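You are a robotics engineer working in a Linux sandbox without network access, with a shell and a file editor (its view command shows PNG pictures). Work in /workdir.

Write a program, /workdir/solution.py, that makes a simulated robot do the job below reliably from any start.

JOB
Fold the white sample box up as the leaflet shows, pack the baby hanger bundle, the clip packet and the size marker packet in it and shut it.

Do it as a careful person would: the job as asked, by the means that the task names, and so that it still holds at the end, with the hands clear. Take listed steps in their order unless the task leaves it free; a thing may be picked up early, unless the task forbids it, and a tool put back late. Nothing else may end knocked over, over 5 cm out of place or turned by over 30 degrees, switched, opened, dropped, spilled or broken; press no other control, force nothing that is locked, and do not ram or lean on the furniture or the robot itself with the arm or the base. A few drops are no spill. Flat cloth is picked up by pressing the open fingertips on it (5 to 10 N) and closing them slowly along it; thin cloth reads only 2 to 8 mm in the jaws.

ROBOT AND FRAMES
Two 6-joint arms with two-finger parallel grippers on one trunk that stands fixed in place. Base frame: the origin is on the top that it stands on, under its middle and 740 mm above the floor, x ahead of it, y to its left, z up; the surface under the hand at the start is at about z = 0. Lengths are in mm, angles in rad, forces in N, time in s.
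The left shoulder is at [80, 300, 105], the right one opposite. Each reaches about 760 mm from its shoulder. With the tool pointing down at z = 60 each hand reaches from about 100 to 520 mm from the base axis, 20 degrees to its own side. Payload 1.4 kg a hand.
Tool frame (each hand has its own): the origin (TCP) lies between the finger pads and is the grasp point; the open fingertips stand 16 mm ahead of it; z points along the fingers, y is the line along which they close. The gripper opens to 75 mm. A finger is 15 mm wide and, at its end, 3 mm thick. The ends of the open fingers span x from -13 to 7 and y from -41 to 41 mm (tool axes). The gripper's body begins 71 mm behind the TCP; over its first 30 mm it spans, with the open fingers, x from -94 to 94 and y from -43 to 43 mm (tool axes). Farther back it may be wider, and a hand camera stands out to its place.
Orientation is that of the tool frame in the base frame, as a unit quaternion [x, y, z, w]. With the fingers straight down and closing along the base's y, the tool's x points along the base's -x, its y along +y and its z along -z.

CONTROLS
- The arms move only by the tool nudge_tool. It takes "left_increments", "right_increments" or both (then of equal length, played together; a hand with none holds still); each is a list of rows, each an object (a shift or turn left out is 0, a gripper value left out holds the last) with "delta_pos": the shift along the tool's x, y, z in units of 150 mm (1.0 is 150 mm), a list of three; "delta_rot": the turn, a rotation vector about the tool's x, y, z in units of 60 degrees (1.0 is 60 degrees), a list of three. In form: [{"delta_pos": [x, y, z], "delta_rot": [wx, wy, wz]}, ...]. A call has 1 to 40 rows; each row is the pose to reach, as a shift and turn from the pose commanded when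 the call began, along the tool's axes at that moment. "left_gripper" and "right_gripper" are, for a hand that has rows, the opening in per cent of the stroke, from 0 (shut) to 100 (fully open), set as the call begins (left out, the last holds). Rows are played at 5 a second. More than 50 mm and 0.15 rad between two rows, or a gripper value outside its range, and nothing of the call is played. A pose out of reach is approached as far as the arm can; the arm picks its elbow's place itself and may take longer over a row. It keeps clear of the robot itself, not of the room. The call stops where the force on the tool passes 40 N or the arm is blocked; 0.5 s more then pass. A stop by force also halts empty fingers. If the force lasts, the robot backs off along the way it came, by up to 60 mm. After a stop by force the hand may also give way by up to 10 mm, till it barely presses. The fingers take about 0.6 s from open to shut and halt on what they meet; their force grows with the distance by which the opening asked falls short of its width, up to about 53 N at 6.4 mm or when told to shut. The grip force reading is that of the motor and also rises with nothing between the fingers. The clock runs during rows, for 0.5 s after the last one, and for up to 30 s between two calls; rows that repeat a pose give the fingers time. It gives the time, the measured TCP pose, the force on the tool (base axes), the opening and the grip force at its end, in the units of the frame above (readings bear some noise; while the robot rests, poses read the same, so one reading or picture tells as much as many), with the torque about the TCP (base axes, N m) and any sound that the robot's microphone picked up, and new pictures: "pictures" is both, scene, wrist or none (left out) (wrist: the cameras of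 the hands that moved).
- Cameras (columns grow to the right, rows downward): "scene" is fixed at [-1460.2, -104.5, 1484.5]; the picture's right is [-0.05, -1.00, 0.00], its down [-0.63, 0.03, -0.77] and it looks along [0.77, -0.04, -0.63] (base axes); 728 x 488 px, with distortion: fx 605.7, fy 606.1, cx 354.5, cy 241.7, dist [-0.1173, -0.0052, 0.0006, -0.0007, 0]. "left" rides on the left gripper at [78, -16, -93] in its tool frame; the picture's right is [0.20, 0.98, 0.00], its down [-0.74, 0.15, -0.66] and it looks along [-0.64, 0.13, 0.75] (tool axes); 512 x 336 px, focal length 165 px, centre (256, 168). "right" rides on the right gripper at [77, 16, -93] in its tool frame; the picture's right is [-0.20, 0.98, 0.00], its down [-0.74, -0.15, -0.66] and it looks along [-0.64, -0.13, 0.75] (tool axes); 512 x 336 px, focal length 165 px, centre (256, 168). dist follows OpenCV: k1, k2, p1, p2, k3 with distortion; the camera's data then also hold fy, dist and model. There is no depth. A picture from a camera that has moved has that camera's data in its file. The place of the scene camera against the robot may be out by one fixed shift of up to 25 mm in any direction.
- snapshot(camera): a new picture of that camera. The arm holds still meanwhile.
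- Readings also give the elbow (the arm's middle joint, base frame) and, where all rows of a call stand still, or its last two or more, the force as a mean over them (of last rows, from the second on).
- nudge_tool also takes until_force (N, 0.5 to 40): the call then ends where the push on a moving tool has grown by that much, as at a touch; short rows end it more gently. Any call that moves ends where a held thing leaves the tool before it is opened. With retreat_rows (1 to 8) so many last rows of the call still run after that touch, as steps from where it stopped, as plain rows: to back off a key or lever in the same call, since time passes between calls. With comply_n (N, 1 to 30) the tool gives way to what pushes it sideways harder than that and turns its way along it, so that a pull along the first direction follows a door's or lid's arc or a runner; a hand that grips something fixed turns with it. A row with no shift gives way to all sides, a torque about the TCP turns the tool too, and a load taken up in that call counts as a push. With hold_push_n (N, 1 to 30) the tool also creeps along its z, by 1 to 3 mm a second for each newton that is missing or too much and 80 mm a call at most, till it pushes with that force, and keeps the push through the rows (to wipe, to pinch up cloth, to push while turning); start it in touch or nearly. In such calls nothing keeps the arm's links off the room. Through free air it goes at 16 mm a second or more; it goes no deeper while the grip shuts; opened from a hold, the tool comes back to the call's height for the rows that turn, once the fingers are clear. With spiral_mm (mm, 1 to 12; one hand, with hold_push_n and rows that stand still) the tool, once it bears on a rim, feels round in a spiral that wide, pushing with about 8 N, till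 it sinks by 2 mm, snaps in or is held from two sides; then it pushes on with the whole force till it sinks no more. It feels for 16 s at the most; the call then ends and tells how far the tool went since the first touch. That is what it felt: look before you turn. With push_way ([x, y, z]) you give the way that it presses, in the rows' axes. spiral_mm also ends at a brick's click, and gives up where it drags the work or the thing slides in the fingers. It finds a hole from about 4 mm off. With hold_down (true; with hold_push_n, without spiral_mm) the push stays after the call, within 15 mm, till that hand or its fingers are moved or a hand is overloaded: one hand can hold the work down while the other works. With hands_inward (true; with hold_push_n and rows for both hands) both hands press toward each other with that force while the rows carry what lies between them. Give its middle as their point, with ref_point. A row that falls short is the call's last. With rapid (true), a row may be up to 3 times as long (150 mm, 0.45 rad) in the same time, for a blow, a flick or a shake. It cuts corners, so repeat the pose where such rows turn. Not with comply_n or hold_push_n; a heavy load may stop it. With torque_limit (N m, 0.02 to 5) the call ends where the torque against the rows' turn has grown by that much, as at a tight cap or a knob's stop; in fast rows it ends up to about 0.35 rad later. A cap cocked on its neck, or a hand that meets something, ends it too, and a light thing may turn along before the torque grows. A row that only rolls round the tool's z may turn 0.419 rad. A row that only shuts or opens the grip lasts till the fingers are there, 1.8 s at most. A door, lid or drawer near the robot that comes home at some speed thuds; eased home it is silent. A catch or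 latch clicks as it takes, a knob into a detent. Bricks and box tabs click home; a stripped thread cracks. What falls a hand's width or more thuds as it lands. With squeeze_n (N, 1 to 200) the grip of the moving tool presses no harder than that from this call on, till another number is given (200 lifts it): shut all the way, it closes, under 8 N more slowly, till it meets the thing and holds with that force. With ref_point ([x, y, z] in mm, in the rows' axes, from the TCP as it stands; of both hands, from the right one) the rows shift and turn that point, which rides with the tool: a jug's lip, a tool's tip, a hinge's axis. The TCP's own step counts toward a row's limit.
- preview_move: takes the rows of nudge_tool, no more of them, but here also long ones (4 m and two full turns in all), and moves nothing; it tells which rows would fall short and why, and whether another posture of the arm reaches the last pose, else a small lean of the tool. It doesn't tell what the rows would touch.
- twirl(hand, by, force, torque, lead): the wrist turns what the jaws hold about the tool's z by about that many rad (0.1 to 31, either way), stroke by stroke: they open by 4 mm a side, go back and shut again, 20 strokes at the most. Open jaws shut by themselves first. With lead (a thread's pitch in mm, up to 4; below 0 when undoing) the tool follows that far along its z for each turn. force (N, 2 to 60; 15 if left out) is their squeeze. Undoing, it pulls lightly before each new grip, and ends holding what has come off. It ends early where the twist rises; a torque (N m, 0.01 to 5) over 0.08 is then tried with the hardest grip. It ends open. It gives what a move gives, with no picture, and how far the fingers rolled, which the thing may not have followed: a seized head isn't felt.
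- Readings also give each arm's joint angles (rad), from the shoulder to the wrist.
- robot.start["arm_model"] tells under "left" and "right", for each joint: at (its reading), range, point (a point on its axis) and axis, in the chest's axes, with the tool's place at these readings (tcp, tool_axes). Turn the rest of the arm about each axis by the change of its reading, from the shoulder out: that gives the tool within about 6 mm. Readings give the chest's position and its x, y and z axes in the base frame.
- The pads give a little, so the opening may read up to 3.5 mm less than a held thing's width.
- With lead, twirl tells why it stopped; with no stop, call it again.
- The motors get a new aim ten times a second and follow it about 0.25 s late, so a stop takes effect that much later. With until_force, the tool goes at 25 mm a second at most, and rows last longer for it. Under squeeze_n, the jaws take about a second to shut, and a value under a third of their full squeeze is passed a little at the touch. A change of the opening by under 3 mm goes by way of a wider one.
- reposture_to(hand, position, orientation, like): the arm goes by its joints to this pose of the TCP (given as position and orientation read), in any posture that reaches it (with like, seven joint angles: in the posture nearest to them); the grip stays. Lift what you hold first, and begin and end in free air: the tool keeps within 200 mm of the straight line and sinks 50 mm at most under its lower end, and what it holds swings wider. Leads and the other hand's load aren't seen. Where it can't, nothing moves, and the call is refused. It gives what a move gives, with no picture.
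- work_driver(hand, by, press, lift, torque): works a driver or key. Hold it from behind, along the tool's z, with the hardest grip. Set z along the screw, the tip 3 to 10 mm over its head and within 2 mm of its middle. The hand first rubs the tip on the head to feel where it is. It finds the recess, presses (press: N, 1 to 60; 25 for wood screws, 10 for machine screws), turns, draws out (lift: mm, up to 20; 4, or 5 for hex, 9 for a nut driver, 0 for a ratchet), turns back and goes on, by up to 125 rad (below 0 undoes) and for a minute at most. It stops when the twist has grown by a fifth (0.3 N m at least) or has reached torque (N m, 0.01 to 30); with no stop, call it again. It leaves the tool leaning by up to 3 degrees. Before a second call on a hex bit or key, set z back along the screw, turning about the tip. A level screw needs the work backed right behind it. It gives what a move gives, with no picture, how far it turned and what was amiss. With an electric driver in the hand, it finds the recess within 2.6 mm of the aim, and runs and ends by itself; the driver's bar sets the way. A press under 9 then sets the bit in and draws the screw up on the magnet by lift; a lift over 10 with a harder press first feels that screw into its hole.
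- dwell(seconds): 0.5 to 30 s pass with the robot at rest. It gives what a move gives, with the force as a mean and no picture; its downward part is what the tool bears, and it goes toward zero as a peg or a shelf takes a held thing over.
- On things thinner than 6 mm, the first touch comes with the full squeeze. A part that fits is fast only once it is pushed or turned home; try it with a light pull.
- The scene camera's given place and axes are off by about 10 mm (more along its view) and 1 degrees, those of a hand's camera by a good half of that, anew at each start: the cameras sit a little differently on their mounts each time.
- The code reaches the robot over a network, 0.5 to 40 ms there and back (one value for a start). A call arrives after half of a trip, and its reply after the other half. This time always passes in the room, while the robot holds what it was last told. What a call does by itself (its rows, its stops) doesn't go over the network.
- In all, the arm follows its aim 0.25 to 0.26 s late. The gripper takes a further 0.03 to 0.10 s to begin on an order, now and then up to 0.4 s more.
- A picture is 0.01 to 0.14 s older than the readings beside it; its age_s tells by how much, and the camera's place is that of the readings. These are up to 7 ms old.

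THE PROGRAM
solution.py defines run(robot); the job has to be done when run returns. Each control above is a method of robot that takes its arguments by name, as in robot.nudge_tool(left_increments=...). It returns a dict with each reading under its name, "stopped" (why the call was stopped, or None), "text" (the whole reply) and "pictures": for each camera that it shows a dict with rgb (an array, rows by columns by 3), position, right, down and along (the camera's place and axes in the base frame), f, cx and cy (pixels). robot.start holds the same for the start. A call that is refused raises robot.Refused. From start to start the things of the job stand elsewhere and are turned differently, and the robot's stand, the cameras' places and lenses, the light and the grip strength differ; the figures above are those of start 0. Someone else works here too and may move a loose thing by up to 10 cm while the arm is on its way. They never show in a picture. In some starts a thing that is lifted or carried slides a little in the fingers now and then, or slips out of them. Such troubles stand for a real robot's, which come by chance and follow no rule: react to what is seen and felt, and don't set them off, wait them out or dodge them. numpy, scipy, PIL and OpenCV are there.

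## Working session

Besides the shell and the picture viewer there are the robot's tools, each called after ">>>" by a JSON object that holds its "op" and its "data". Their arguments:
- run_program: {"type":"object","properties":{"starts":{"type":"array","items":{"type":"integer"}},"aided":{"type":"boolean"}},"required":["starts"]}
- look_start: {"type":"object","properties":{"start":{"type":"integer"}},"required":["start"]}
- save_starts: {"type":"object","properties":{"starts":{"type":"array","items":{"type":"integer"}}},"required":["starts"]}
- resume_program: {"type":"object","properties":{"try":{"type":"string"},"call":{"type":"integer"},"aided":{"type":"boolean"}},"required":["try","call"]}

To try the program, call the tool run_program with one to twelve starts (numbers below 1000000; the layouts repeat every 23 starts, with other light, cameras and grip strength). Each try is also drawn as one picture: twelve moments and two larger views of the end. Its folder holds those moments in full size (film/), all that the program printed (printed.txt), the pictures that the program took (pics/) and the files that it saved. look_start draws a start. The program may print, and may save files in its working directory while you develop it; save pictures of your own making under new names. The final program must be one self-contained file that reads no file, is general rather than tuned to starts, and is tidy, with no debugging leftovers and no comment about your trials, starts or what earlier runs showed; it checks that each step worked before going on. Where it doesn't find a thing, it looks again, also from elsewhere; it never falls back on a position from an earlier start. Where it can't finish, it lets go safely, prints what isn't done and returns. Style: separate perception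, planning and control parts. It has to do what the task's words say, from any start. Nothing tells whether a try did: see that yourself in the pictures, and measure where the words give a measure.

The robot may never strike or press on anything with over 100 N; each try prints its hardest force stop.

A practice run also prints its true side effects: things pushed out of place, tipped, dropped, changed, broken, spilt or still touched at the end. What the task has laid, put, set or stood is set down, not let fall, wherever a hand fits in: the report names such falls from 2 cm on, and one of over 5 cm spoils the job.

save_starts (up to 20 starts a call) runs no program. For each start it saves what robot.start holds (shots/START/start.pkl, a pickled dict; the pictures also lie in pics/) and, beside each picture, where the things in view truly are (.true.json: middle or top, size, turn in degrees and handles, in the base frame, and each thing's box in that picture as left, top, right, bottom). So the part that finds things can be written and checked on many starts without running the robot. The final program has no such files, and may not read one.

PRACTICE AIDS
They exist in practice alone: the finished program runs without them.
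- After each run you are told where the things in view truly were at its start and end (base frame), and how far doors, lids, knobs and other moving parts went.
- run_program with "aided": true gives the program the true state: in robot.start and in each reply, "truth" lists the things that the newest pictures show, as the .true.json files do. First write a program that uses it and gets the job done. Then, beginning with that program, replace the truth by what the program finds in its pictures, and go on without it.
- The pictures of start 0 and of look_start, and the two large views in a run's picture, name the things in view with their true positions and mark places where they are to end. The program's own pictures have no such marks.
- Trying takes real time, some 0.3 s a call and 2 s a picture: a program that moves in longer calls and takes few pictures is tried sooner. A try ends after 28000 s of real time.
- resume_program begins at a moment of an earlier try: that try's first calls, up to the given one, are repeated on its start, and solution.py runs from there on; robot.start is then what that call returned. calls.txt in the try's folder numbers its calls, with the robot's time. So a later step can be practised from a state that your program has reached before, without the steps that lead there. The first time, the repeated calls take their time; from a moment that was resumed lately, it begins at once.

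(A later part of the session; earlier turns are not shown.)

```bash
cd /workdir && cat src/d_control.py src/e_looking.py
```

```text
# ======================================================================================
# Control
# ======================================================================================

FRICTION_BAND = np.radians([0.35, 0.9, 0.95, 0.85, 0.75, 0.75])
MOST_TRIM = np.radians(1.5)
ROW_SHIFT, ROW_TURN, ROW_GIVE, ROWS_A_SECOND, ROWS_A_CALL = 45.0, 8.0, 20.0, 5, 40
FULL_SQUEEZE = 200


class Slipped(Failure):
    """The robot ended a move because something slid out from between the fingers."""


class Rig:
    """The link to the robot: it sends rows, and keeps the readings of both arms."""

    def __init__(self, robot, world):
        self.robot, self.world, self.clicks = robot, world, 0
        self.arms = {hand: Arm(self, hand) for hand in HANDS}
        self.wait(0.5)
        self.restart()

    def take(self, reply):
        for hand, arm in self.arms.items():
            arm.update(reply)
            self.world.bodies[hand] = standing_spheres(hand, arm.joints, arm.opening)
        self.clicks += sum(line.count('click') for line in reply['text'].splitlines() if 'heard' in line)
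        return reply

    def restart(self):
        for arm in self.arms.values():
            arm.restart()

    def wait(self, seconds):
        self.take(self.robot.dwell(seconds=seconds))

    def view(self, camera):
        """A picture, taken once the soft arm has come to rest."""
        self.wait(0.5)
        picture = self.robot.snapshot(camera=camera)['pictures'][camera]
        if camera not in HANDS:
            return View(picture, self.world.screens())
        arm = self.arms[camera]
        return View(picture, self.world.screens(camera), camera, arm.read, arm.opening)

    def nudge(self, rows, **options):
        """Play commanded poses, a list for each hand that moves."""
        for hand, poses in rows.items():
            steps = inverse(self.arms[hand].command) @ np.array(poses)
            turns = np.degrees(rotation_vector(steps[:, :3, :3])) / 60
            options[f'{hand}_increments'] = [{'delta_pos': (step[:3, 3] / 150).tolist(), 'delta_rot': turned.tolist()}
                                             for step, turned in zip(steps, turns)]
        try:
            reply = self.take(self.robot.nudge_tool(**options))
        except self.robot.Refused as refusal:
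            raise Failure(f'a move was refused: {refusal}')
        for hand, poses in rows.items():
            self.arms[hand].command = poses[-1]
        if reply['stopped']:
            self.restart()
        return reply

    def send(self, rows, **options):
        """Play any number of rows. A stop, or a row that falls short by much, is a Failure."""
        count = max(map(len, rows.values()))
        rows = {hand: poses + poses[-1:] * (count - len(poses)) for hand, poses in rows.items()}
        for first in range(0, count, ROWS_A_CALL):
            reply = self.nudge({hand: poses[first:first + ROWS_A_CALL] for hand, poses in rows.items()}, **options)
            if reply['stopped']:
                raise (Slipped if 'left the tool' in reply['stopped'] else Failure)(f'a move was {reply["stopped"]}')
            for distance, angle in re.findall(r'short by ([\d.]+) mm and ([\d.]+) rad', reply['text']):
                if float(distance) > 3 or float(angle) > 0.07:
                    self.recover_commands(rows)
                    raise Failure('a move fell short')

    def recover_commands(self, hands):
        """After a row that fell short the commanded pose is unknown; any stop makes it the measured one."""
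        for way in (-1, 1, -1, 1):
            if self.nudge({hand: [self.arms[hand].command @ shift(z=12 * way)] for hand in hands}, until_force=0.5)['stopped']:
                break
        self.restart()


class Arm:
    """One arm, commanded in true poses: the errors of its readings, its friction and its give are made up for."""

    def __init__(self, rig, hand):
        self.rig, self.hand, self.trim = rig, hand, np.zeros(6)
        self.read = self.opening = self.force = self.moment = None
        self.goal = self.lead = self.give = self.command = None

    def update(self, reply):
        hand = self.hand
        rotation = Rotation.from_quat(reply[f'{hand}_orientation']).as_matrix()
        self.read = joints_for(hand, pose(rotation, reply[f'{hand}_position']))
        self.opening = reply[f'{hand}_grip_width']
        self.force, self.moment = np.array(reply[f'{hand}_ft_force']), np.array(reply[f'{hand}_moment'])

    def restart(self):
        """Take it that the arm is commanded to where it stands."""
        self.goal, self.lead, self.give = self.joints, np.zeros(6), np.zeros(6)
        self.command = tool_pose(self.hand, self.read)

    @property
    def errors(self):
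        return self.rig.world.errors[self.hand]

    @property
    def joints(self):
        return self.read + joint_errors(self.hand, self.read, self.errors)

    @property
    def tool(self):
        return base_error(self.hand, self.errors) @ tool_pose(self.hand, self.joints)

    @property
    def aim(self):
        return base_error(self.hand, self.errors) @ tool_pose(self.hand, self.goal)

    @property
    def pushing(self):
        return self.give.any()

    def postures(self, poses):
        postures = joints_for(self.hand, inverse(base_error(self.hand, self.errors)) @ np.asarray(poses))
        if np.isnan(postures).any():
            raise Failure(f'the {self.hand} hand cannot reach where it is needed')
        return postures

    def line(self, poses, speed=120.0, spin=35.0):
        """Joint angles, one set a row, along straight lines through the poses."""
        rows, last = [], self.aim
        for target in np.reshape(poses, (-1, 4, 4)):
            distance, angle = gap(last, target)
            count = max(1, int(np.ceil(ROWS_A_SECOND * max(distance / speed, angle / spin) - 1e-6)))
            rows += [between(last, target, (k + 1) / count) for k in range(count)]
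            last = target
        return self.postures(rows)

    def commands(self, path, push=None):
        """Commanded poses for a joint path. Push, a force and the point of the tool that exerts it, changes by steps."""
        rows, path = [], list(path)
        while path:
            q = path.pop(0)
            wanted = np.zeros(6) if push is None else joint_give(self.hand, q, *push)
            change = gap(*tool_pose(self.hand, q + np.array([self.give, wanted])))[0]
            self.give = wanted if change <= ROW_GIVE else self.give + (wanted - self.give) * ROW_GIVE / change
            if change > ROW_GIVE and not path:
                path = [q]
            self.goal, self.lead = q, np.clip(self.lead + 3 * (q - self.goal), -FRICTION_BAND, FRICTION_BAND)
            reading = q - joint_errors(self.hand, q, self.errors) + self.trim + self.lead + self.give
            target = tool_pose(self.hand, np.clip(reading, JOINT_LOW + 0.015, JOINT_HIGH - 0.015))
            last = rows[-1] if rows else self.command
            distance, angle = gap(last, target)
            count = int(max(distance / ROW_SHIFT, angle / ROW_TURN)) + 1
            rows += [between(last, target, (i + 1) / count) for i in range(count)]
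        return rows

    def play(self, path, opening=None, squeeze=FULL_SQUEEZE, push=None, hold=0):
        """Run along a joint path and stand for hold more rows; the jaws move as it begins."""
        rows, options = self.commands(path, push), {}
        if opening is not None:
            options = {f'{self.hand}_gripper': float(np.clip(100 * opening / STROKE, 0, 100)), 'squeeze_n': squeeze}
        self.rig.send({self.hand: rows + rows[-1:] * hold}, **options)

    def move(self, poses, speed=120.0, spin=35.0, **options):
        self.play(self.line(poses, speed, spin), **options)

    def stay(self, **options):
        self.play([self.goal], **options)

    def travel(self, goal, opening=None, load=()):
        """Go through free air to a pose or a posture, and note for the next moves how far off the arm comes to rest."""
        goal = self.postures(goal) if goal.ndim == 2 else goal
        widest = max(self.opening, opening or 0)
        self.play(free_path(self.rig.world, self.hand, self.goal, goal, widest, load), opening, hold=1)
        self.trim = np.clip(self.trim + 0.7 * (self.goal - self.joints), -MOST_TRIM, MOST_TRIM)

    def lacking(self, target, point, ways):
        """The added force, along some ways, that should bring a point of the tool to where a pose has it."""
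        ways, miss = np.array(ways), apply(target, point) - apply(self.tool, point)
        return ways.T @ np.linalg.solve(ways @ compliance(self.hand, self.joints, point) @ ways.T, ways @ miss)

    def follow(self, target, force, limit, point=FINGERTIP, ways=(X, Y, Z), **options):
        """Move to a pose against a load. Gives the force that would have made the point of the tool arrive."""
        self.move(target, push=(force, point), **options)
        force = force + self.lacking(target, point, ways)
        return force * min(1.0, limit / max(np.linalg.norm(force), 1e-6))


# ======================================================================================
# Looking: from where, and what follows from it
# ======================================================================================

PAN_BEARINGS = {'right': (-75, -35, 5, 45), 'left': (-70, -30, 10)}
CALIBRATION_VIEWS = {'right': (10, (130, 330)), 'left': (6, (200, 520))}


class Eyes:
    """Takes pictures from chosen places and keeps the world up to date."""

    def __init__(self, rig):
        self.rig, self.world, self.arms = rig, rig.world, rig.arms
        self.surveyed = []

    def pan(self, hand, spread=0):
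        """Views all round from near the arm's base, starting with the nearest."""
        arm, views = self.arms[hand], []
        bearings = np.array(PAN_BEARINGS[hand]) + spread
        for bearing in bearings[::1 if np.degrees(arm.joints[0]) < bearings.mean() else -1]:
            arm.travel(pan_posture(hand, bearing), STROKE)
            views.append(self.rig.view(hand))
        return views

    def survey(self):
        """Find the blank and the leaflet, and learn from the blank's outline how far each arm's readings are off."""
        world, views = self.world, []
        for spread in (0, -18, 12):
            views += self.pan('right', spread)
            fit = find_blank(views, world.errors, work_place(480, -80, 0))
            if fit.agreement() > 0.5:
                break
        else:
            raise Failure('the flat box is not to be seen')
        world.box, world.errors = fit.box, fit.errors
        self.surveyed = views + self.pan('left') + [self.rig.view('scene')]
        world.leaflet = find_leaflet(self.surveyed, world.errors, world.box, work_place(470, 285, -43), 140)
        for hand in ('right', 'left'):
            self.calibrate(hand)
            self.arms[hand].travel(rest_posture(hand))
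        world.leaflet = find_leaflet(self.surveyed, world.errors, world.box, world.leaflet, 0)

    def calibrate(self, hand):
        """Look at the flat box from the postures that tell most about a hand's errors; the right hand places the box."""
        world, arm, (count, distances) = self.world, self.arms[hand], CALIBRATION_VIEWS[hand]
        views = [view for view in self.surveyed if view.hand == hand]

        def unknowns():
            return Unknowns(world.box, world.errors, (), 30.0 if hand == 'right' else 0.3, views)

        def fitted(reaches):
            fit = Fit(unknowns(), views, world.leaflet, reaches)
            world.box, world.errors = fit.box, fit.errors
            return fit

        postures = view_postures(world, views[0], apply(world.box.place, (0, 60, 0)), arm.joints, distances, 90)
        gains = view_gains(world, views[0], unknowns(), postures)
        measures, taken = tip_measures(views[0], postures, world.box), []
        for _ in range(2):
            information, chosen = fitted((18, 10, 4)).information, []
            for _ in range(count // 2):
                chosen.append(best_view(information, gains, measures, view_costs(postures, arm.joints, taken, 0.03)))
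                information = information + gains[chosen[-1]]
                taken.append(postures[chosen[-1]])
            while chosen:
                arm.travel(postures[chosen.pop(travel_cost(postures[chosen], arm.joints).argmin())], STROKE)
                views.append(self.rig.view(hand))
                self.surveyed.append(views[-1])
        if fitted((12, 6, 3, 2, 2)).agreement() < 0.5:
            raise Failure(f'the pictures of the {hand} hand do not agree on where the box is')

    def read(self, views, spans):
        """Fit the box to some views; where they do not show it as expected, search round that place."""
        world = self.world
        fit = read_box(views, world.errors, world.box, world.leaflet, spans)
        if fit.agreement() < 0.5:
            sights = [card_sight(view, world.errors, placed_shape(world.leaflet, LEAFLET)) for view in views]
            place = search_place(sights, world.box.shape(), world.box.place, 130, 35, 14, 3)[0]
            other = read_box(views, world.errors, world.box.moved(place), world.leaflet, spans)
            return max(fit, other, key=Fit.agreement)
        return fit

    def look(self, spans=None, hand='right'):
        """Measure the box's place and the creases in spans, from as many places as that takes."""
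        world, arm, spans = self.world, self.arms[hand], spans or {}
        wanted = {'x': 1.0, 'y': 1.0, 'yaw': 0.4} | dict.fromkeys(spans, 2.5)
        views, taken = [self.rig.view(hand)], [arm.joints]
        for more in range(3, -1, -1):
            fit = self.read(views, spans)
            sure = all(fit.doubt[name] < most for name, most in wanted.items())
            surprise = max([abs(fit.box.angles[name] - world.box.angles[name]) for name in spans], default=-1)
            if not more or (sure and fit.agreement() > 0.55 and len(views) > (surprise >= 0) + (surprise > 20)):
                break
            box = fit.box if fit.agreement() > 0.4 else world.box
            unknowns = Unknowns(box, world.errors, fit.creases)
            focus = np.mean([box.crease(name)[:3, 3] for name in spans] + [box.place[:3, 3]], 0)
            postures = view_postures(world, views[0], focus, arm.joints, (140, 300), 24 + more)
            measures = np.diag([1 / wanted.get(name, 1e3) for name in unknowns.names])
            gains = view_gains(world, views[0], unknowns, postures)
            taken.append(postures[best_view(fit.information, gains, measures, view_costs(postures, arm.joints, taken, 0.5))])
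            arm.travel(taken[-1])
            views.append(self.rig.view(hand))
        if fit.agreement() < 0.4:
            raise Failure('the box is not to be seen')
        world.box = fit.box

    def glance(self, hand):
        """Make sure, just before touching the box, that it still lies where it was seen."""
        world = self.world
        fit = read_box([self.rig.view(hand)], world.errors, world.box, world.leaflet, {}, 6.0)
        distance, angle = gap(fit.box.place, world.box.place)
        if fit.weights.sum() > 40 and (fit.agreement() < 0.35 or distance > 7 or angle > 3):
            raise Failure('the box is not where it was')

    def spot(self, name, views, hidden_by=()):
        """Note where some views show a thing. Tells whether any does."""
        sights = [item_sight(view, self.world.errors, name, hidden_by) for view in views]
        spots = [(size * (1 if sight.view.hand else 0.3), index, place)
                 for index, sight in enumerate(sights) for size, place in item_spots(sight, name)]
        for _, index, guess in sorted(spots, key=lambda spot: -spot[0])[:4]:
            place = find_item(sights[index], name, guess, 30)
            if place is not None:
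                self.world.items[name] = place
                return True
        return False

    def search(self, name):
        """Look all round for a thing."""
        self.world.items.pop(name, None)
        for spread in (0, 20, -20):
            for hand in HANDS:
                if self.spot(name, self.pan(hand, spread)):
                    return
            if self.spot(name, [self.rig.view('scene')]):
                return
        raise Failure(f'the {name} is not to be seen')

    def check(self, hand, name):
        """Measure a thing's place from just above where it was seen."""
        world, view = self.world, self.rig.view(hand)
        sight = item_sight(view, world.errors, name, placed_shape(world.box.place, world.box.shape()[1:]))
        place = find_item(sight, name, world.items[name], 25)
        if place is not None:
            world.items[name] = place
        elif not self.spot(name, [view]):
            self.search(name)

    def inspect(self, hand, name):
        """Measure a thing's place from as near and as steep as a hand's camera gets."""
        arm, camera = self.arms[hand], next(view for view in self.surveyed if view.hand == hand)
        arm.travel(steep_view(self.world, camera, self.world.items[name][:3, 3], arm.joints), STROKE)
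        self.check(hand, name)
```

```bash
cd /workdir && cat src/a_geometry.py; cat exp/dev.py
```

```text
"""Fold the white sample box, pack three things in it and shut it.

Parts: geometry (poses, arm and box models), perception, planning, control and the job.
Lengths are in mm. Angles are in degrees, except for joint angles, which are in radians.
"""
import contextlib
import copy
import itertools
import re
from typing import NamedTuple

import cv2
import numpy as np
from scipy.linalg import block_diag
from scipy.sparse import csr_matrix
from scipy.sparse.csgraph import dijkstra
from scipy.spatial import KDTree
from scipy.spatial.distance import cdist
from scipy.spatial.transform import Rotation

# ======================================================================================
# Geometry: poses
# ======================================================================================

X, Y, Z = np.eye(3)


class Failure(Exception):
    """A step could not be done."""


def sind(angle):
    return np.sin(np.radians(angle))


def cosd(angle):
    return np.cos(np.radians(angle))


def wrap(angle):
    return (angle + 180.0) % 360.0 - 180.0


def unit(v):
    return np.asarray(v, float) / np.linalg.norm(v, axis=-1, keepdims=True)


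def pose(rotation=np.eye(3), position=(0, 0, 0)):
    T = np.eye(4)
    T[:3, :3], T[:3, 3] = rotation, position
    return T


def shift(x=0.0, y=0.0, z=0.0):
    return pose(position=(x, y, z))


def turn(axis, angle, at=(0, 0, 0)):
    """The turn by an angle about an axis through a point."""
    R = cv2.Rodrigues(unit(axis) * np.radians(angle))[0]
    return pose(R, np.asarray(at, float) - R @ at)


def flat_pose(x, y, yaw):
    return shift(x, y) @ turn(Z, yaw)


def yaw_of(T):
    return np.degrees(np.arctan2(T[1, 0], T[0, 0]))


def inverse(T):
    return pose(T[:3, :3].T, -T[:3, :3].T @ T[:3, 3])


def apply(T, points):
    return np.asarray(points, float) @ T[:3, :3].T + T[:3, 3]


def rotation_vector(R):
    return Rotation.from_matrix(R).as_rotvec()


def between(A, B, share):
    step = cv2.Rodrigues(rotation_vector(A[:3, :3].T @ B[:3, :3]) * share)[0]
    return pose(A[:3, :3] @ step, A[:3, 3] * (1 - share) + B[:3, 3] * share)


def small_motion(values):
    return pose(cv2.Rodrigues(np.radians(values[:3]))[0], values[3:6])


def screws(axes, points):
    """Turns by one degree about axes through points, as rows: the turn and the motion of the origin."""
    return np.radians(np.concatenate([axes, np.cross(points, axes)], -1))


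def frame_screws(T):
    """The six parts of a small motion of a frame, as such rows."""
    return np.vstack([screws(T[:3, :3].T, T[:3, 3]), np.c_[np.zeros((3, 3)), T[:3, :3].T]])


def gap(A, B):
    """Distance and angle between two poses."""
    cosine = (np.trace(A[:3, :3].T @ B[:3, :3]) - 1) / 2
    return np.linalg.norm(A[:3, 3] - B[:3, 3]), np.degrees(np.arccos(np.clip(cosine, -1, 1)))


# ======================================================================================
# Geometry: the arms
# ======================================================================================

HANDS = ('left', 'right')
ARM_BASE = {'left': np.array([60.0, 300.0, 105.0]), 'right': np.array([60.0, -300.0, 105.0])}
LINKS = np.array([[0, 0, 0], [20, 0, 0], [0, 0, 264], [-60, 0, 245], [0, 0, 74.3], [0, 0, 0]])
JOINT_AXES = np.array([Z, Y, Y, Y, -X, Z])
JOINT_CROSS = np.cross(np.eye(3), JOINT_AXES[:, None])
WRIST_TO_TCP = np.array([45.0, 0.0, 165.6])
JOINT_LOW = np.array([-2.58, -1.535, 0.45, -1.535, -1.535, -2.059])
JOINT_HIGH = np.array([2.58, 2.059, 3.054, 1.535, 1.535, 2.059])
JOINT_STIFFNESS = np.array([80.0, 80.0, 80.0, 10.0, 10.0, 10.0])
MAX_GIVE = 98.0
STROKE = 75.0
FINGERTIP = np.array([-6.0, 0.0, 16.0])
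DOWN = pose(np.diag([-1.0, 1.0, -1.0]))


def chain(hand, q):
    """The points and axes of the joints and the pose of the tool, for one or many postures."""
    angles = np.asarray(q)[..., None, None]
    steps = np.zeros(angles.shape[:-2] + (4, 4))
    steps[..., :3, :3] = np.eye(3) + np.sin(angles) * JOINT_CROSS + (1 - np.cos(angles)) * (JOINT_CROSS @ JOINT_CROSS)
    steps[..., :3, 3], steps[..., 3, 3] = LINKS, 1.0
    steps[..., 0, :3, 3] = ARM_BASE[hand]
    for k in range(1, 6):
        steps[..., k, :, :] = steps[..., k - 1, :, :] @ steps[..., k, :, :]
    axes = (steps[..., :3, :3] @ JOINT_AXES[..., None])[..., 0]
    return steps[..., :3, 3], axes, steps[..., 5, :, :] @ shift(*WRIST_TO_TCP)


def tool_pose(hand, q):
    return chain(hand, q)[2]


def joints_for(hand, poses):
    """Joint angles for a tool pose or an array of them; NaN where it is out of reach."""
    poses = np.asarray(poses)
    x_axis, z_axis = poses[..., :3, 0], poses[..., :3, 2]
    wrist = poses[..., :3, 3] - poses[..., :3, :3] @ WRIST_TO_TCP - ARM_BASE[hand]
    swing = np.arctan2(wrist[..., 1], wrist[..., 0])
    c, s = np.cos(swing), np.sin(swing)
    sideways = np.arcsin(np.clip(c * z_axis[..., 1] - s * z_axis[..., 0], -1, 1))
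    pitch = np.arctan2(c * z_axis[..., 0] + s * z_axis[..., 1], z_axis[..., 2])
    pitch = (pitch + np.pi / 4) % (2 * np.pi) - np.pi / 4
    unrolled = np.stack([c * np.cos(pitch), s * np.cos(pitch), -np.sin(pitch)], -1)
    roll = np.arctan2((x_axis * np.cross(z_axis, unrolled)).sum(-1), (x_axis * unrolled).sum(-1))
    upper, fore, last = LINKS[2, 2], np.linalg.norm(LINKS[3]), LINKS[4, 2]
    out = np.hypot(wrist[..., 0], wrist[..., 1]) - LINKS[1, 0] - last * np.sin(pitch)
    up = wrist[..., 2] - last * np.cos(pitch)
    cosine = (out ** 2 + up ** 2 - upper ** 2 - fore ** 2) / (2 * upper * fore)
    bend = np.where(np.abs(cosine) <= 1, np.arccos(np.clip(cosine, -1, 1)), np.nan)
    shoulder = np.arctan2(out, up) - np.arctan2(fore * np.sin(bend), upper + fore * np.cos(bend))
    elbow = bend + np.arctan2(-LINKS[3, 0], LINKS[3, 2])
    return np.stack([swing, shoulder, elbow, pitch - shoulder - elbow, sideways, roll], -1)


def joint_margin(q):
    """Degrees left to the nearest joint limit."""
    return np.nan_to_num(np.degrees(np.minimum(q - JOINT_LOW, JOINT_HIGH - q).min(-1)), nan=-90.0)


def compliance(hand, q, point):
    """How far a point of the tool gives way to a force, in mm a newton."""
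    points, axes, tool = chain(hand, q)
    levers = np.cross(axes, apply(tool, point) - points)
    return levers.T @ (levers / JOINT_STIFFNESS[:, None]) / 1000.0


def joint_give(hand, q, force, point):
    """How far the soft joints must be overdriven for a force at a point of the tool; for one or many postures."""
    points, axes, tool = chain(hand, q)
    where = (tool[..., :3, :3] @ np.asarray(point)[..., None])[..., 0] + tool[..., :3, 3]
    moments = np.cross((where[..., None, :] - points) / 1000.0, np.asarray(force)[..., None, :])
    give = (moments * axes).sum(-1) / JOINT_STIFFNESS
    lead = np.linalg.norm(tool_pose(hand, q + give)[..., :3, 3] - tool[..., :3, 3], axis=-1, keepdims=True)
    return give * np.minimum(1.0, MAX_GIVE / np.maximum(lead, 1.0))


# A hand's errors are 18 numbers: the offsets of its joints (degrees), then a small motion of its camera on the mount
# and one of the arm's base.
USUAL_ERRORS = np.r_[np.zeros(12), 0.0, -0.65, 0.0, np.zeros(3)]
ERROR_SPREAD = np.array([0.8, 0.4, 0.4, 2.2, 2.2, 2.2, 0.5, 0.5, 0.5, 4, 4, 7, 0.25, 0.25, 0.01, 7, 7, 2])
WRIST_SAG = 0.011 * np.array([0, 0, 0, 1, 1, 0])


def joint_errors(hand, q, errors):
    """How far the joints stand beyond their readings: by their offsets, and as the wrist sags under the hand."""
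    points, axes, _ = chain(hand, q)
    levers = (np.cross(Z, points[..., 5:, :] + 43 * axes[..., 5:, :] - points) * axes).sum(-1)
    return np.radians(errors[:6] + WRIST_SAG * levers)


def base_error(hand, errors):
    return shift(*ARM_BASE[hand]) @ small_motion(errors[12:]) @ shift(*-ARM_BASE[hand])


def other_hand(hand):
    return HANDS[hand == 'left']


# ======================================================================================
# Geometry: the box
# ======================================================================================
# Box frame: origin under the middle of the floor, x to its right, y toward the lid.
# Crease frame of a panel: x along its crease, y into the panel, z out of its inner face.

CARD = 3.0


class Slab:
    """A convex plate: an outline in the x-y plane and a thickness about that plane."""

    def __init__(self, outline, thickness):
        self.outline = np.c_[np.array(outline, float)[:, :2], np.zeros(len(outline))]
        self.sides = np.roll(self.outline, -1, 0) - self.outline
        outward = unit(np.cross(self.sides, Z))
        self.outward = outward * np.sign(((self.outline - self.outline.mean(0)) * outward).sum(1))[:, None]
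        self.normals = np.vstack([self.outward, Z, -Z])
        self.limits = np.r_[(self.outline * self.outward).sum(1), thickness / 2, thickness / 2]
        self.low, self.high = self.outline.min(0) - Z * thickness / 2, self.outline.max(0) + Z * thickness / 2

    def holds(self, frame, points):
        return (apply(inverse(frame), points) @ self.normals.T <= self.limits).all(-1)

    def distance(self, frame, points):
        """The distance of points from the slab's bounding block."""
        local = (points - frame[:3, 3]) @ frame[:3, :3]
        return beyond(np.maximum(self.low - local, local - self.high))

    def depth(self, frame, eye, rays):
        """How far each ray goes till it meets the slab."""
        normals = self.normals @ frame[:3, :3].T
        slopes = rays @ normals.T
        reach = (self.limits - normals @ (eye - frame[:3, 3])) / np.where(slopes == 0, 1e-9, slopes)
        enter = np.where(slopes < 0, reach, 0).max(1)
        return np.where(enter < np.where(slopes >= 0, reach, np.inf).min(1), enter, np.inf)


def beyond(outside):
    """Signed distance from a block, given how far outside a point is along each of its axes."""
    return np.linalg.norm(np.maximum(outside, 0), axis=-1) + np.minimum(outside.max(-1), 0)


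class Panel(Slab):
    """A panel of the blank, given by its crease and its outline as the blank lies flat."""

    def __init__(self, parent, crease, outward, outline):
        outward = np.array([*outward, 0.0])
        self.parent = parent
        self.flat = pose(np.stack([np.cross(outward, Z), outward, Z], 1), (*crease, CARD / 2))
        super().__init__(apply(inverse(self.flat), np.c_[outline, np.zeros(len(outline))]), CARD)
        self.length = self.high[1]


def symmetric(right_half):
    return right_half + [(-x, y) for x, y in reversed(right_half)]


def make_panels():
    panels = {
        'floor': Panel(None, (0, 0), (0, 1), symmetric([(111.5, -91.5), (111.5, 91.5)])),
        'front wall': Panel('floor', (0, -91.5), (0, -1), symmetric([(111.8, -91.5), (111.8, -149.7)])),
        'wall top': Panel('front wall', (0, -149.7), (0, -1), symmetric([(109.2, -149.7), (109.2, -156.5)])),
        'inner wall': Panel('wall top', (0, -156.5), (0, -1), symmetric([(109.2, -156.5), (106.3, -212.8)])),
        'back wall': Panel('floor', (0, 91.5), (0, 1), symmetric([(111.5, 91.5), (111.5, 149.6)])),
        'lid': Panel('back wall', (0, 149.6), (0, 1), symmetric([(107.3, 149.6), (107.3, 323.0)])),
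        'tuck': Panel('lid', (0, 323.0), (0, 1), symmetric([(102.5, 323.0), (90.8, 373.1)])),
    }
    side = [(111.5, -88.2), (169.9, -88.2), (169.9, 88.2), (111.5, 88.2)]
    ear = [(114.3, 88.2), (168.0, 88.2), (168.0, 128.3), (158.0, 148.4), (114.3, 148.4)]
    wing = [(107.1, 155.9), (121.2, 159.5), (135.8, 173.5), (157.4, 211.2), (157.4, 297.1), (107.1, 317.0)]
    for name, s in (('left', -1), ('right', 1)):
        panels[f'{name} side'] = Panel('floor', (s * 111.5, 0), (s, 0), [(s * x, y) for x, y in side])
        panels[f'{name} lid wing'] = Panel('lid', (s * 107.1, 254.0), (s, 0), [(s * x, y) for x, y in wing])
        for end, e in (('front', -1), ('back', 1)):
            panels[f'{name} {end} ear'] = Panel(f'{name} side', (s * 141.0, e * 88.2), (0, e),
                                                [(s * x, e * y) for x, y in ear])
    return panels


PANELS = make_panels()
CREASES = [name for name in PANELS if name != 'floor']
STEPS = {name: inverse(PANELS[p.parent].flat) @ p.flat for name, p in PANELS.items() if p.parent}
SIDES = ('left side', 'right side')
FRONT_EARS = ('left front ear', 'right front ear')
BACK_EARS = ('left back ear', 'right back ear')
WINGS = ('left lid wing', 'right lid wing')
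FRONT = ('front wall', 'wall top', 'inner wall')


def hangs_on(name, crease):
    return name is not None and (name == crease or hangs_on(PANELS[name].parent, crease))


# For each crease, which panels turn with it.
TURNS_WITH = {crease: np.array([hangs_on(name, crease) for name in PANELS]) for crease in PANELS}


class Box:
    """Where the box lies and how far each crease is folded."""

    def __init__(self, place, angles=None):
        self.place = place
        self.angles = {name: 0.0 for name in CREASES} | dict(angles or {})

    def folded(self, angles):
        return Box(self.place, self.angles | angles)

    def moved(self, place):
        return Box(place, self.angles)

    def tipped(self, angle):
        """The box tipped up about the back wall, which stays flat on the table."""
        return Box(self.place @ turn(X, -angle, PANELS['back wall'].flat[:3, 3]), self.angles | {'back wall': angle})

    def closed_by(self, angle):
        """The box with its lid swung over by an angle; the back wall takes the first quarter turn."""
        return self.folded({'back wall': min(angle, 90.0), 'lid': max(angle - 90.0, 0.0)})

    def crease(self, name):
        """The crease frame that a panel would have if it were not folded."""
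        return self.panel(PANELS[name].parent) @ STEPS[name]

    def panel(self, name):
        if name == 'floor':
            return self.place @ PANELS[name].flat
        return self.crease(name) @ turn(X, self.angles[name])

    def frames(self):
        """The frames of all panels, in the order of PANELS."""
        frames = {'floor': self.panel('floor')}
        for name in CREASES:
            frames[name] = frames[PANELS[name].parent] @ STEPS[name] @ turn(X, self.angles[name])
        return np.array([frames[name] for name in PANELS])

    def shape(self):
        return list(zip(self.moved(np.eye(4)).frames(), PANELS.values()))


# ======================================================================================
# Geometry: the leaflet and the things to pack
# ======================================================================================
# A shape is a list of slabs, each with its frame.

LEAFLET_WIDTH, LEAFLET_DEPTH, LEAFLET_HEIGHT, LEAFLET_LEAN = 420.0, 193.0, 265.0, 21.0
ITEM_HEIGHT = 17.0


def block(length, width, height, frame=np.eye(4)):
    return frame @ shift(z=height / 2), Slab(symmetric([(length / 2, -width / 2), (length / 2, width / 2)]), height)


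def wire(points, width):
    """The shape of a bent wire that lies on the table."""
    points = np.array(points, float)
    return [block(np.linalg.norm(b - a) + width / 2, width, ITEM_HEIGHT,
                  flat_pose(*(a + b) / 2, np.degrees(np.arctan2(*(b - a)[::-1]))))
            for a, b in zip(points, points[1:])]


def placed_shape(place, shape):
    return [(place @ frame, slab) for frame, slab in shape]


def outline_points(shape, spacing=12.0):
    """Points all along the edges of a shape."""
    return np.vstack([apply(frame, np.linspace(start, start + side, int(np.linalg.norm(side) / spacing) + 2))
                      for frame, slab in shape for start, side in zip(slab.outline, slab.sides)])


def make_leaflet():
    slope = LEAFLET_HEIGHT / cosd(LEAFLET_LEAN)
    face = shift(y=-LEAFLET_DEPTH / 2) @ turn(X, 90 - LEAFLET_LEAN) @ shift(y=slope / 2)
    return [block(LEAFLET_WIDTH, slope, 1.0, face), block(LEAFLET_WIDTH, LEAFLET_DEPTH, 1.0)]


class Item(NamedTuple):
    """A thing to pack. The jaws close along its y, on a part of the given width whose middle is at grip_y."""
    shape: list
    width: float
    grip_y: float
    solid: bool


LEAFLET = make_leaflet()
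HANGER_FRAME = [(0, -5), (80, 23), (87, 32), (82, 41.5), (-82, 41.5), (-87, 32), (-80, 23), (0, -5)]
HANGER_HOOK = [(0, -5), (2, -16), (12, -23), (12, -35), (2, -42), (-9, -38), (-13, -29)]
ITEMS = {
    'baby hanger bundle': Item(wire(HANGER_FRAME, 6.0) + wire(HANGER_HOOK, 6.0), 6.0, 41.5, False),
    'clip packet': Item([block(85.0, 45.0, ITEM_HEIGHT)], 45.0, 0.0, True),
    'size marker packet': Item([block(70.0, 40.0, ITEM_HEIGHT)], 40.0, 0.0, True),
}


# ---------------- development wrapper ----------------
import pickle,os,sys,time,traceback,glob
np.set_printoptions(suppress=True,precision=1,linewidth=220)
CFG=dict(first=0,last=99,resume=None)
def I(v): return '['+' '.join(str(int(round(x))) for x in v)+']'
def NM(t): return t['name'].replace('white sample box','').replace('lid flap','tuck').strip() or 'box'
def AB(n): return ''.join(w[0] for w in n.split())
def UV(T): p=apply(turn(Z,43),T[:3,3]);return '(%.0f %.0f %.0f)'%(p[0],p[1],yaw_of(T))
class D: G=np.eye(4);n=0;th={};clock=0;log=[];shown={};job=None;brief=[];lines=open('full.txt','w')
def say(*a,brief=False):
    t=' '.join(map(str,a));D.lines.write(f'{D.n} {t}\n');D.lines.flush()
    if brief: D.brief.append(f'{D.n} {t}'[:200])
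_print=print
def print(*a): say(*a,brief=True)
class Proxy:
    def __init__(s,r): s.r=r;s.start=r.start;s.Refused=r.Refused;s.note(r.start)
    def note(s,r):
        if r.get('truth'): D.th=D.th|{NM(t):t for t in r['truth']}
        D.clock=r.get('clock',D.clock)
    def __getattr__(s,k):
        def f(**a):
            r=getattr(s.r,k)(**a);D.n+=1;s.note(r)
            for l in r['text'].split('\n'):
                if 'heard' in l or 'short by' in l: say('  !!',l[:170],brief='click' not in l)
            return r
        return f
def true_box():
    b=D.th.get('box')
    return b and Box(D.G@flat_pose(*b['centre'][:2],b['yaw']),{n:t['now'] for n,t in D.th.items() if 'now' in t and n in PANELS})
def true_place(n): t=D.th.get(n);return t and D.G@flat_pose(*t['centre'][:2],t['yaw'])
def tell(tag,a):
    tb=true_box() or a.rig.world.box
    if not tb: return
    Bi=inverse(tb.place);R=Bi[:3,:3];T=a.tool
    ch={n:v for n,v in tb.angles.items() if abs(v-D.shown.get(n,0))>1.0};D.shown.update(ch)
    bs=UV(tb.place)+(f" t{D.th['box']['tilt']}" if D.th.get('box',{}).get('tilt') else '')
    say(f"  {a.hand[0]}:{tag} tip{I(apply(Bi@T,FINGERTIP))} e{I(R@(T[:3,3]-a.aim[:3,3]))}{gap(T,a.aim)[1]:.0f}d F{I(R@a.force)} g{a.opening:.1f}",bs if bs!=D.shown.get('bs') else '',*[f'{AB(n)}={v:.0f}' for n,v in ch.items()]);D.shown['bs']=bs
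def patch(cls,name):
    def deco(f):
        old=getattr(cls,name);setattr(cls,name,lambda *a,**k:f(old,*a,**k))
    return deco
@patch(Rig,'send')
def _(old,s,rows,**o):
    fr=[f for f in traceback.extract_stack() if f.name not in('<lambda>','_','play','move','stay','follow','send','nudge','persist')][-1]
    try: old(s,rows,**o)
    finally:
        for h in rows: tell(f'{fr.name}:{fr.lineno}',s.arms[h])
@patch(Rig,'view')
def _(old,s,camera):
    v=old(s,camera);v.n=D.n;w=s.world
    rec=dict(n=D.n,camera=camera,picture=D.pic|{'rgb':cv2.imencode('.png',v.rgb)[1]},screens=v.screens,joints=v.joints,opening=s.arms[camera].opening if v.hand else 0,th=D.th)
    os.makedirs('views',exist_ok=True);pickle.dump(rec,open(f'views/{D.n:04d}.pkl','wb'));return v
@patch(View,'__init__')
def _(old,s,picture,*a,**k): D.pic=dict(picture);old(s,picture,*a,**k)
def state(w): return dict(box=w.box and (w.box.place,w.box.angles),leaflet=w.leaflet,items=dict(w.items),errors=dict(w.errors))
def box_error(b):
    t=true_box()
    if not t: return '',False
    d=inverse(t.place)@b.place;e={n:b.angles[n]-t.angles[n] for n in CREASES}
    bad=np.hypot(*d[:2,3])>5 or abs(yaw_of(d))>2 or max(abs(v) for n,v in e.items() if n not in('wall top','inner wall'))>10 or abs(e['wall top']+e['inner wall'])>12
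    return 'err(%.1f %.1f %.1f) '%(d[0,3],d[1,3],yaw_of(d))+' '.join(f'{AB(n)}{t.angles[n]:.0f}{v:+.0f}' for n,v in e.items() if abs(v)>2.5),bad
@patch(Eyes,'read')
def _(old,s,views,spans):
    t=time.process_time();st=state(s.world);f=old(s,views,spans);D.fit=f
    D.log.append(dict(kind='read',views=[v.n for v in views],spans=spans,world=st,th=D.th));pickle.dump(D.log,open('log.pkl','wb'))
    say('   read',[v.n for v in views],'agree %.2f/%.0f'%(f.agreement(),f.weights.sum()),'doubt',*['%s%.1f'%(AB(n) if n!='yaw' else 'w',v) for n,v in f.doubt.items() if n in spans or n in('x','y','yaw')],box_error(f.box)[0],'cpu%.1f'%(time.process_time()-t));return f
@patch(Eyes,'look')
def _(old,s,*a,**k):
    old(s,*a,**k);txt,bad=box_error(s.world.box)
    if bad: say('BAD look',txt,brief=True)
@patch(Eyes,'glance')
def _(old,s,hand):
    D.log.append(dict(kind='glance',views=[D.n+2],spans={},world=state(s.world),th=D.th));old(s,hand)
def item_error(w,name):
    t=true_place(name)
    if t is None or name not in w.items: return ''
    d=inverse(t)@w.items[name];return 'err(%.1f %.1f %.1f)'%(d[0,3],d[1,3],wrap(2*yaw_of(d))/2 if ITEMS[name].solid else yaw_of(d))
@patch(Eyes,'check')
def _(old,s,hand,name):
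    D.log.append(dict(kind='check',views=[D.n+2],name=name,world=state(s.world),th=D.th));old(s,hand,name);say('   check',name,UV(s.world.items[name]),item_error(s.world,name))
@patch(Eyes,'spot')
def _(old,s,name,views,*a):
    D.log.append(dict(kind='spot',views=[v.n for v in views],name=name,world=state(s.world),th=D.th))
    r=old(s,name,views,*a);say('   spot',name,r,UV(s.world.items[name]) if r else '',item_error(s.world,name));return r
@patch(Eyes,'calibrate')
def _(old,s,hand):
    w=s.world;r=old(s,hand);say(' calibrated',hand,w.errors[hand],box_error(w.box)[0])
    if hand=='right' and true_box(): D.G=w.box.place@inverse(true_box().place)
_fl=find_leaflet
def find_leaflet(*a):
    r=_fl(*a);t=true_place('leaflet')
    if t is not None:
        say(' leaflet',UV(r),UV(t))
        if gap(r,t)[0]>25 or gap(r,t)[1]>6:
            say('BAD leaflet',UV(r),UV(t),brief=True)
    return r
@patch(Choice,'best')
def _(old,s,*a,**k):
    r=old(s,*a,**k)
    if len(a)==1 and not k: say('   choice %.1f'%r[0],r[1])
    return r
for _n in [n for n in vars(Hands) if n[0]!='_' and n not in('choose','approach','expect','pinch','take_panel','leave_panel','take_wall','leave_wall','hover','persist','lift_off','let_go','lift_edge')]:
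    @patch(Hands,_n)
    def _(old,s,*a,**k):
        checkpoint(old.__name__);say(' >',old.__name__,*[x if isinstance(x,(str,int,float)) else UV(x) if getattr(x,'shape',0)==(4,4) else getattr(x,'hand','') for x in a]);return old(s,*a,**k)
def checkpoint(tag):
    j=D.job;os.makedirs('ck',exist_ok=True)
    pickle.dump(dict(n=D.n,step=D.step,tag=tag,world=state(j.world),th=D.th,clicks=j.rig.clicks,G=D.G,home=D.home,surveyed=[v.n for v in j.eyes.surveyed],arms={h:{k:v for k,v in vars(a).items() if k!='rig'} for h,a in j.rig.arms.items()}),open(f'ck/{D.n:04d}.pkl','wb'))
def load_view(folder,n):
    r=pickle.load(open(f'{folder}/views/{n:04d}.pkl','rb'));v=View(r['picture']|{'rgb':cv2.imdecode(r['picture']['rgb'],1)},r['screens'],r['camera'] if r['camera'] in HANDS else None,r['joints'],r['opening']);v.n=n;return v
def set_state(w,st): w.box=st['box'] and Box(*st['box']);w.leaflet=st['leaflet'];w.items=dict(st['items']);w.errors=dict(st['errors'])
def run(robot):
    t0=time.time();D.step=0;D.home=os.getcwd();ck=None
    if CFG['resume']: ck=pickle.load(open('/workdir/runs/%s/ck/%04d.pkl'%CFG['resume'],'rb'));D.n=ck['n'];D.th=ck['th']
    job=D.job=Job(Rig(Proxy(robot),World()))
    if ck:
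        set_state(job.world,ck['world']);D.step=ck['step'];D.G=ck['G'];D.home=ck['home'];job.eyes.surveyed=[load_view(D.home,n) for n in ck['surveyed']]
        for h,a in job.rig.arms.items():
            for k in('goal','lead','give','command','trim'): setattr(a,k,ck['arms'][h][k])
        job.rig.wait(.5)
    try:
        if 'experiment' in globals(): experiment(job)
        else:
            if ck and job.world.box: job.eyes.look()
            for D.step,(what,step) in list(enumerate(job.steps()))[max(D.step,CFG['first']):CFG['last']+1]:
                checkpoint('step');say('==',D.step,what,'t%.0f'%D.clock);step()
            D.step+=1
        checkpoint('end');say('END',brief=True)
    except Exception as e:
        say('FAIL step',D.step,repr(e),[(f.name,f.lineno) for f in traceback.extract_tb(e.__traceback__) if f.name not in('_','<lambda>')][1:],brief=True);say(traceback.format_exc())
    pickle.dump(D.log,open('log.pkl','wb'))
    import resource
    say('sim %.0f real %.0f cpu %.0f mem %.0f'%(D.clock,time.time()-t0,time.process_time(),resource.getrusage(0).ru_maxrss/1024),brief=True)
    _print('\n'.join(D.brief[-8:]))
```

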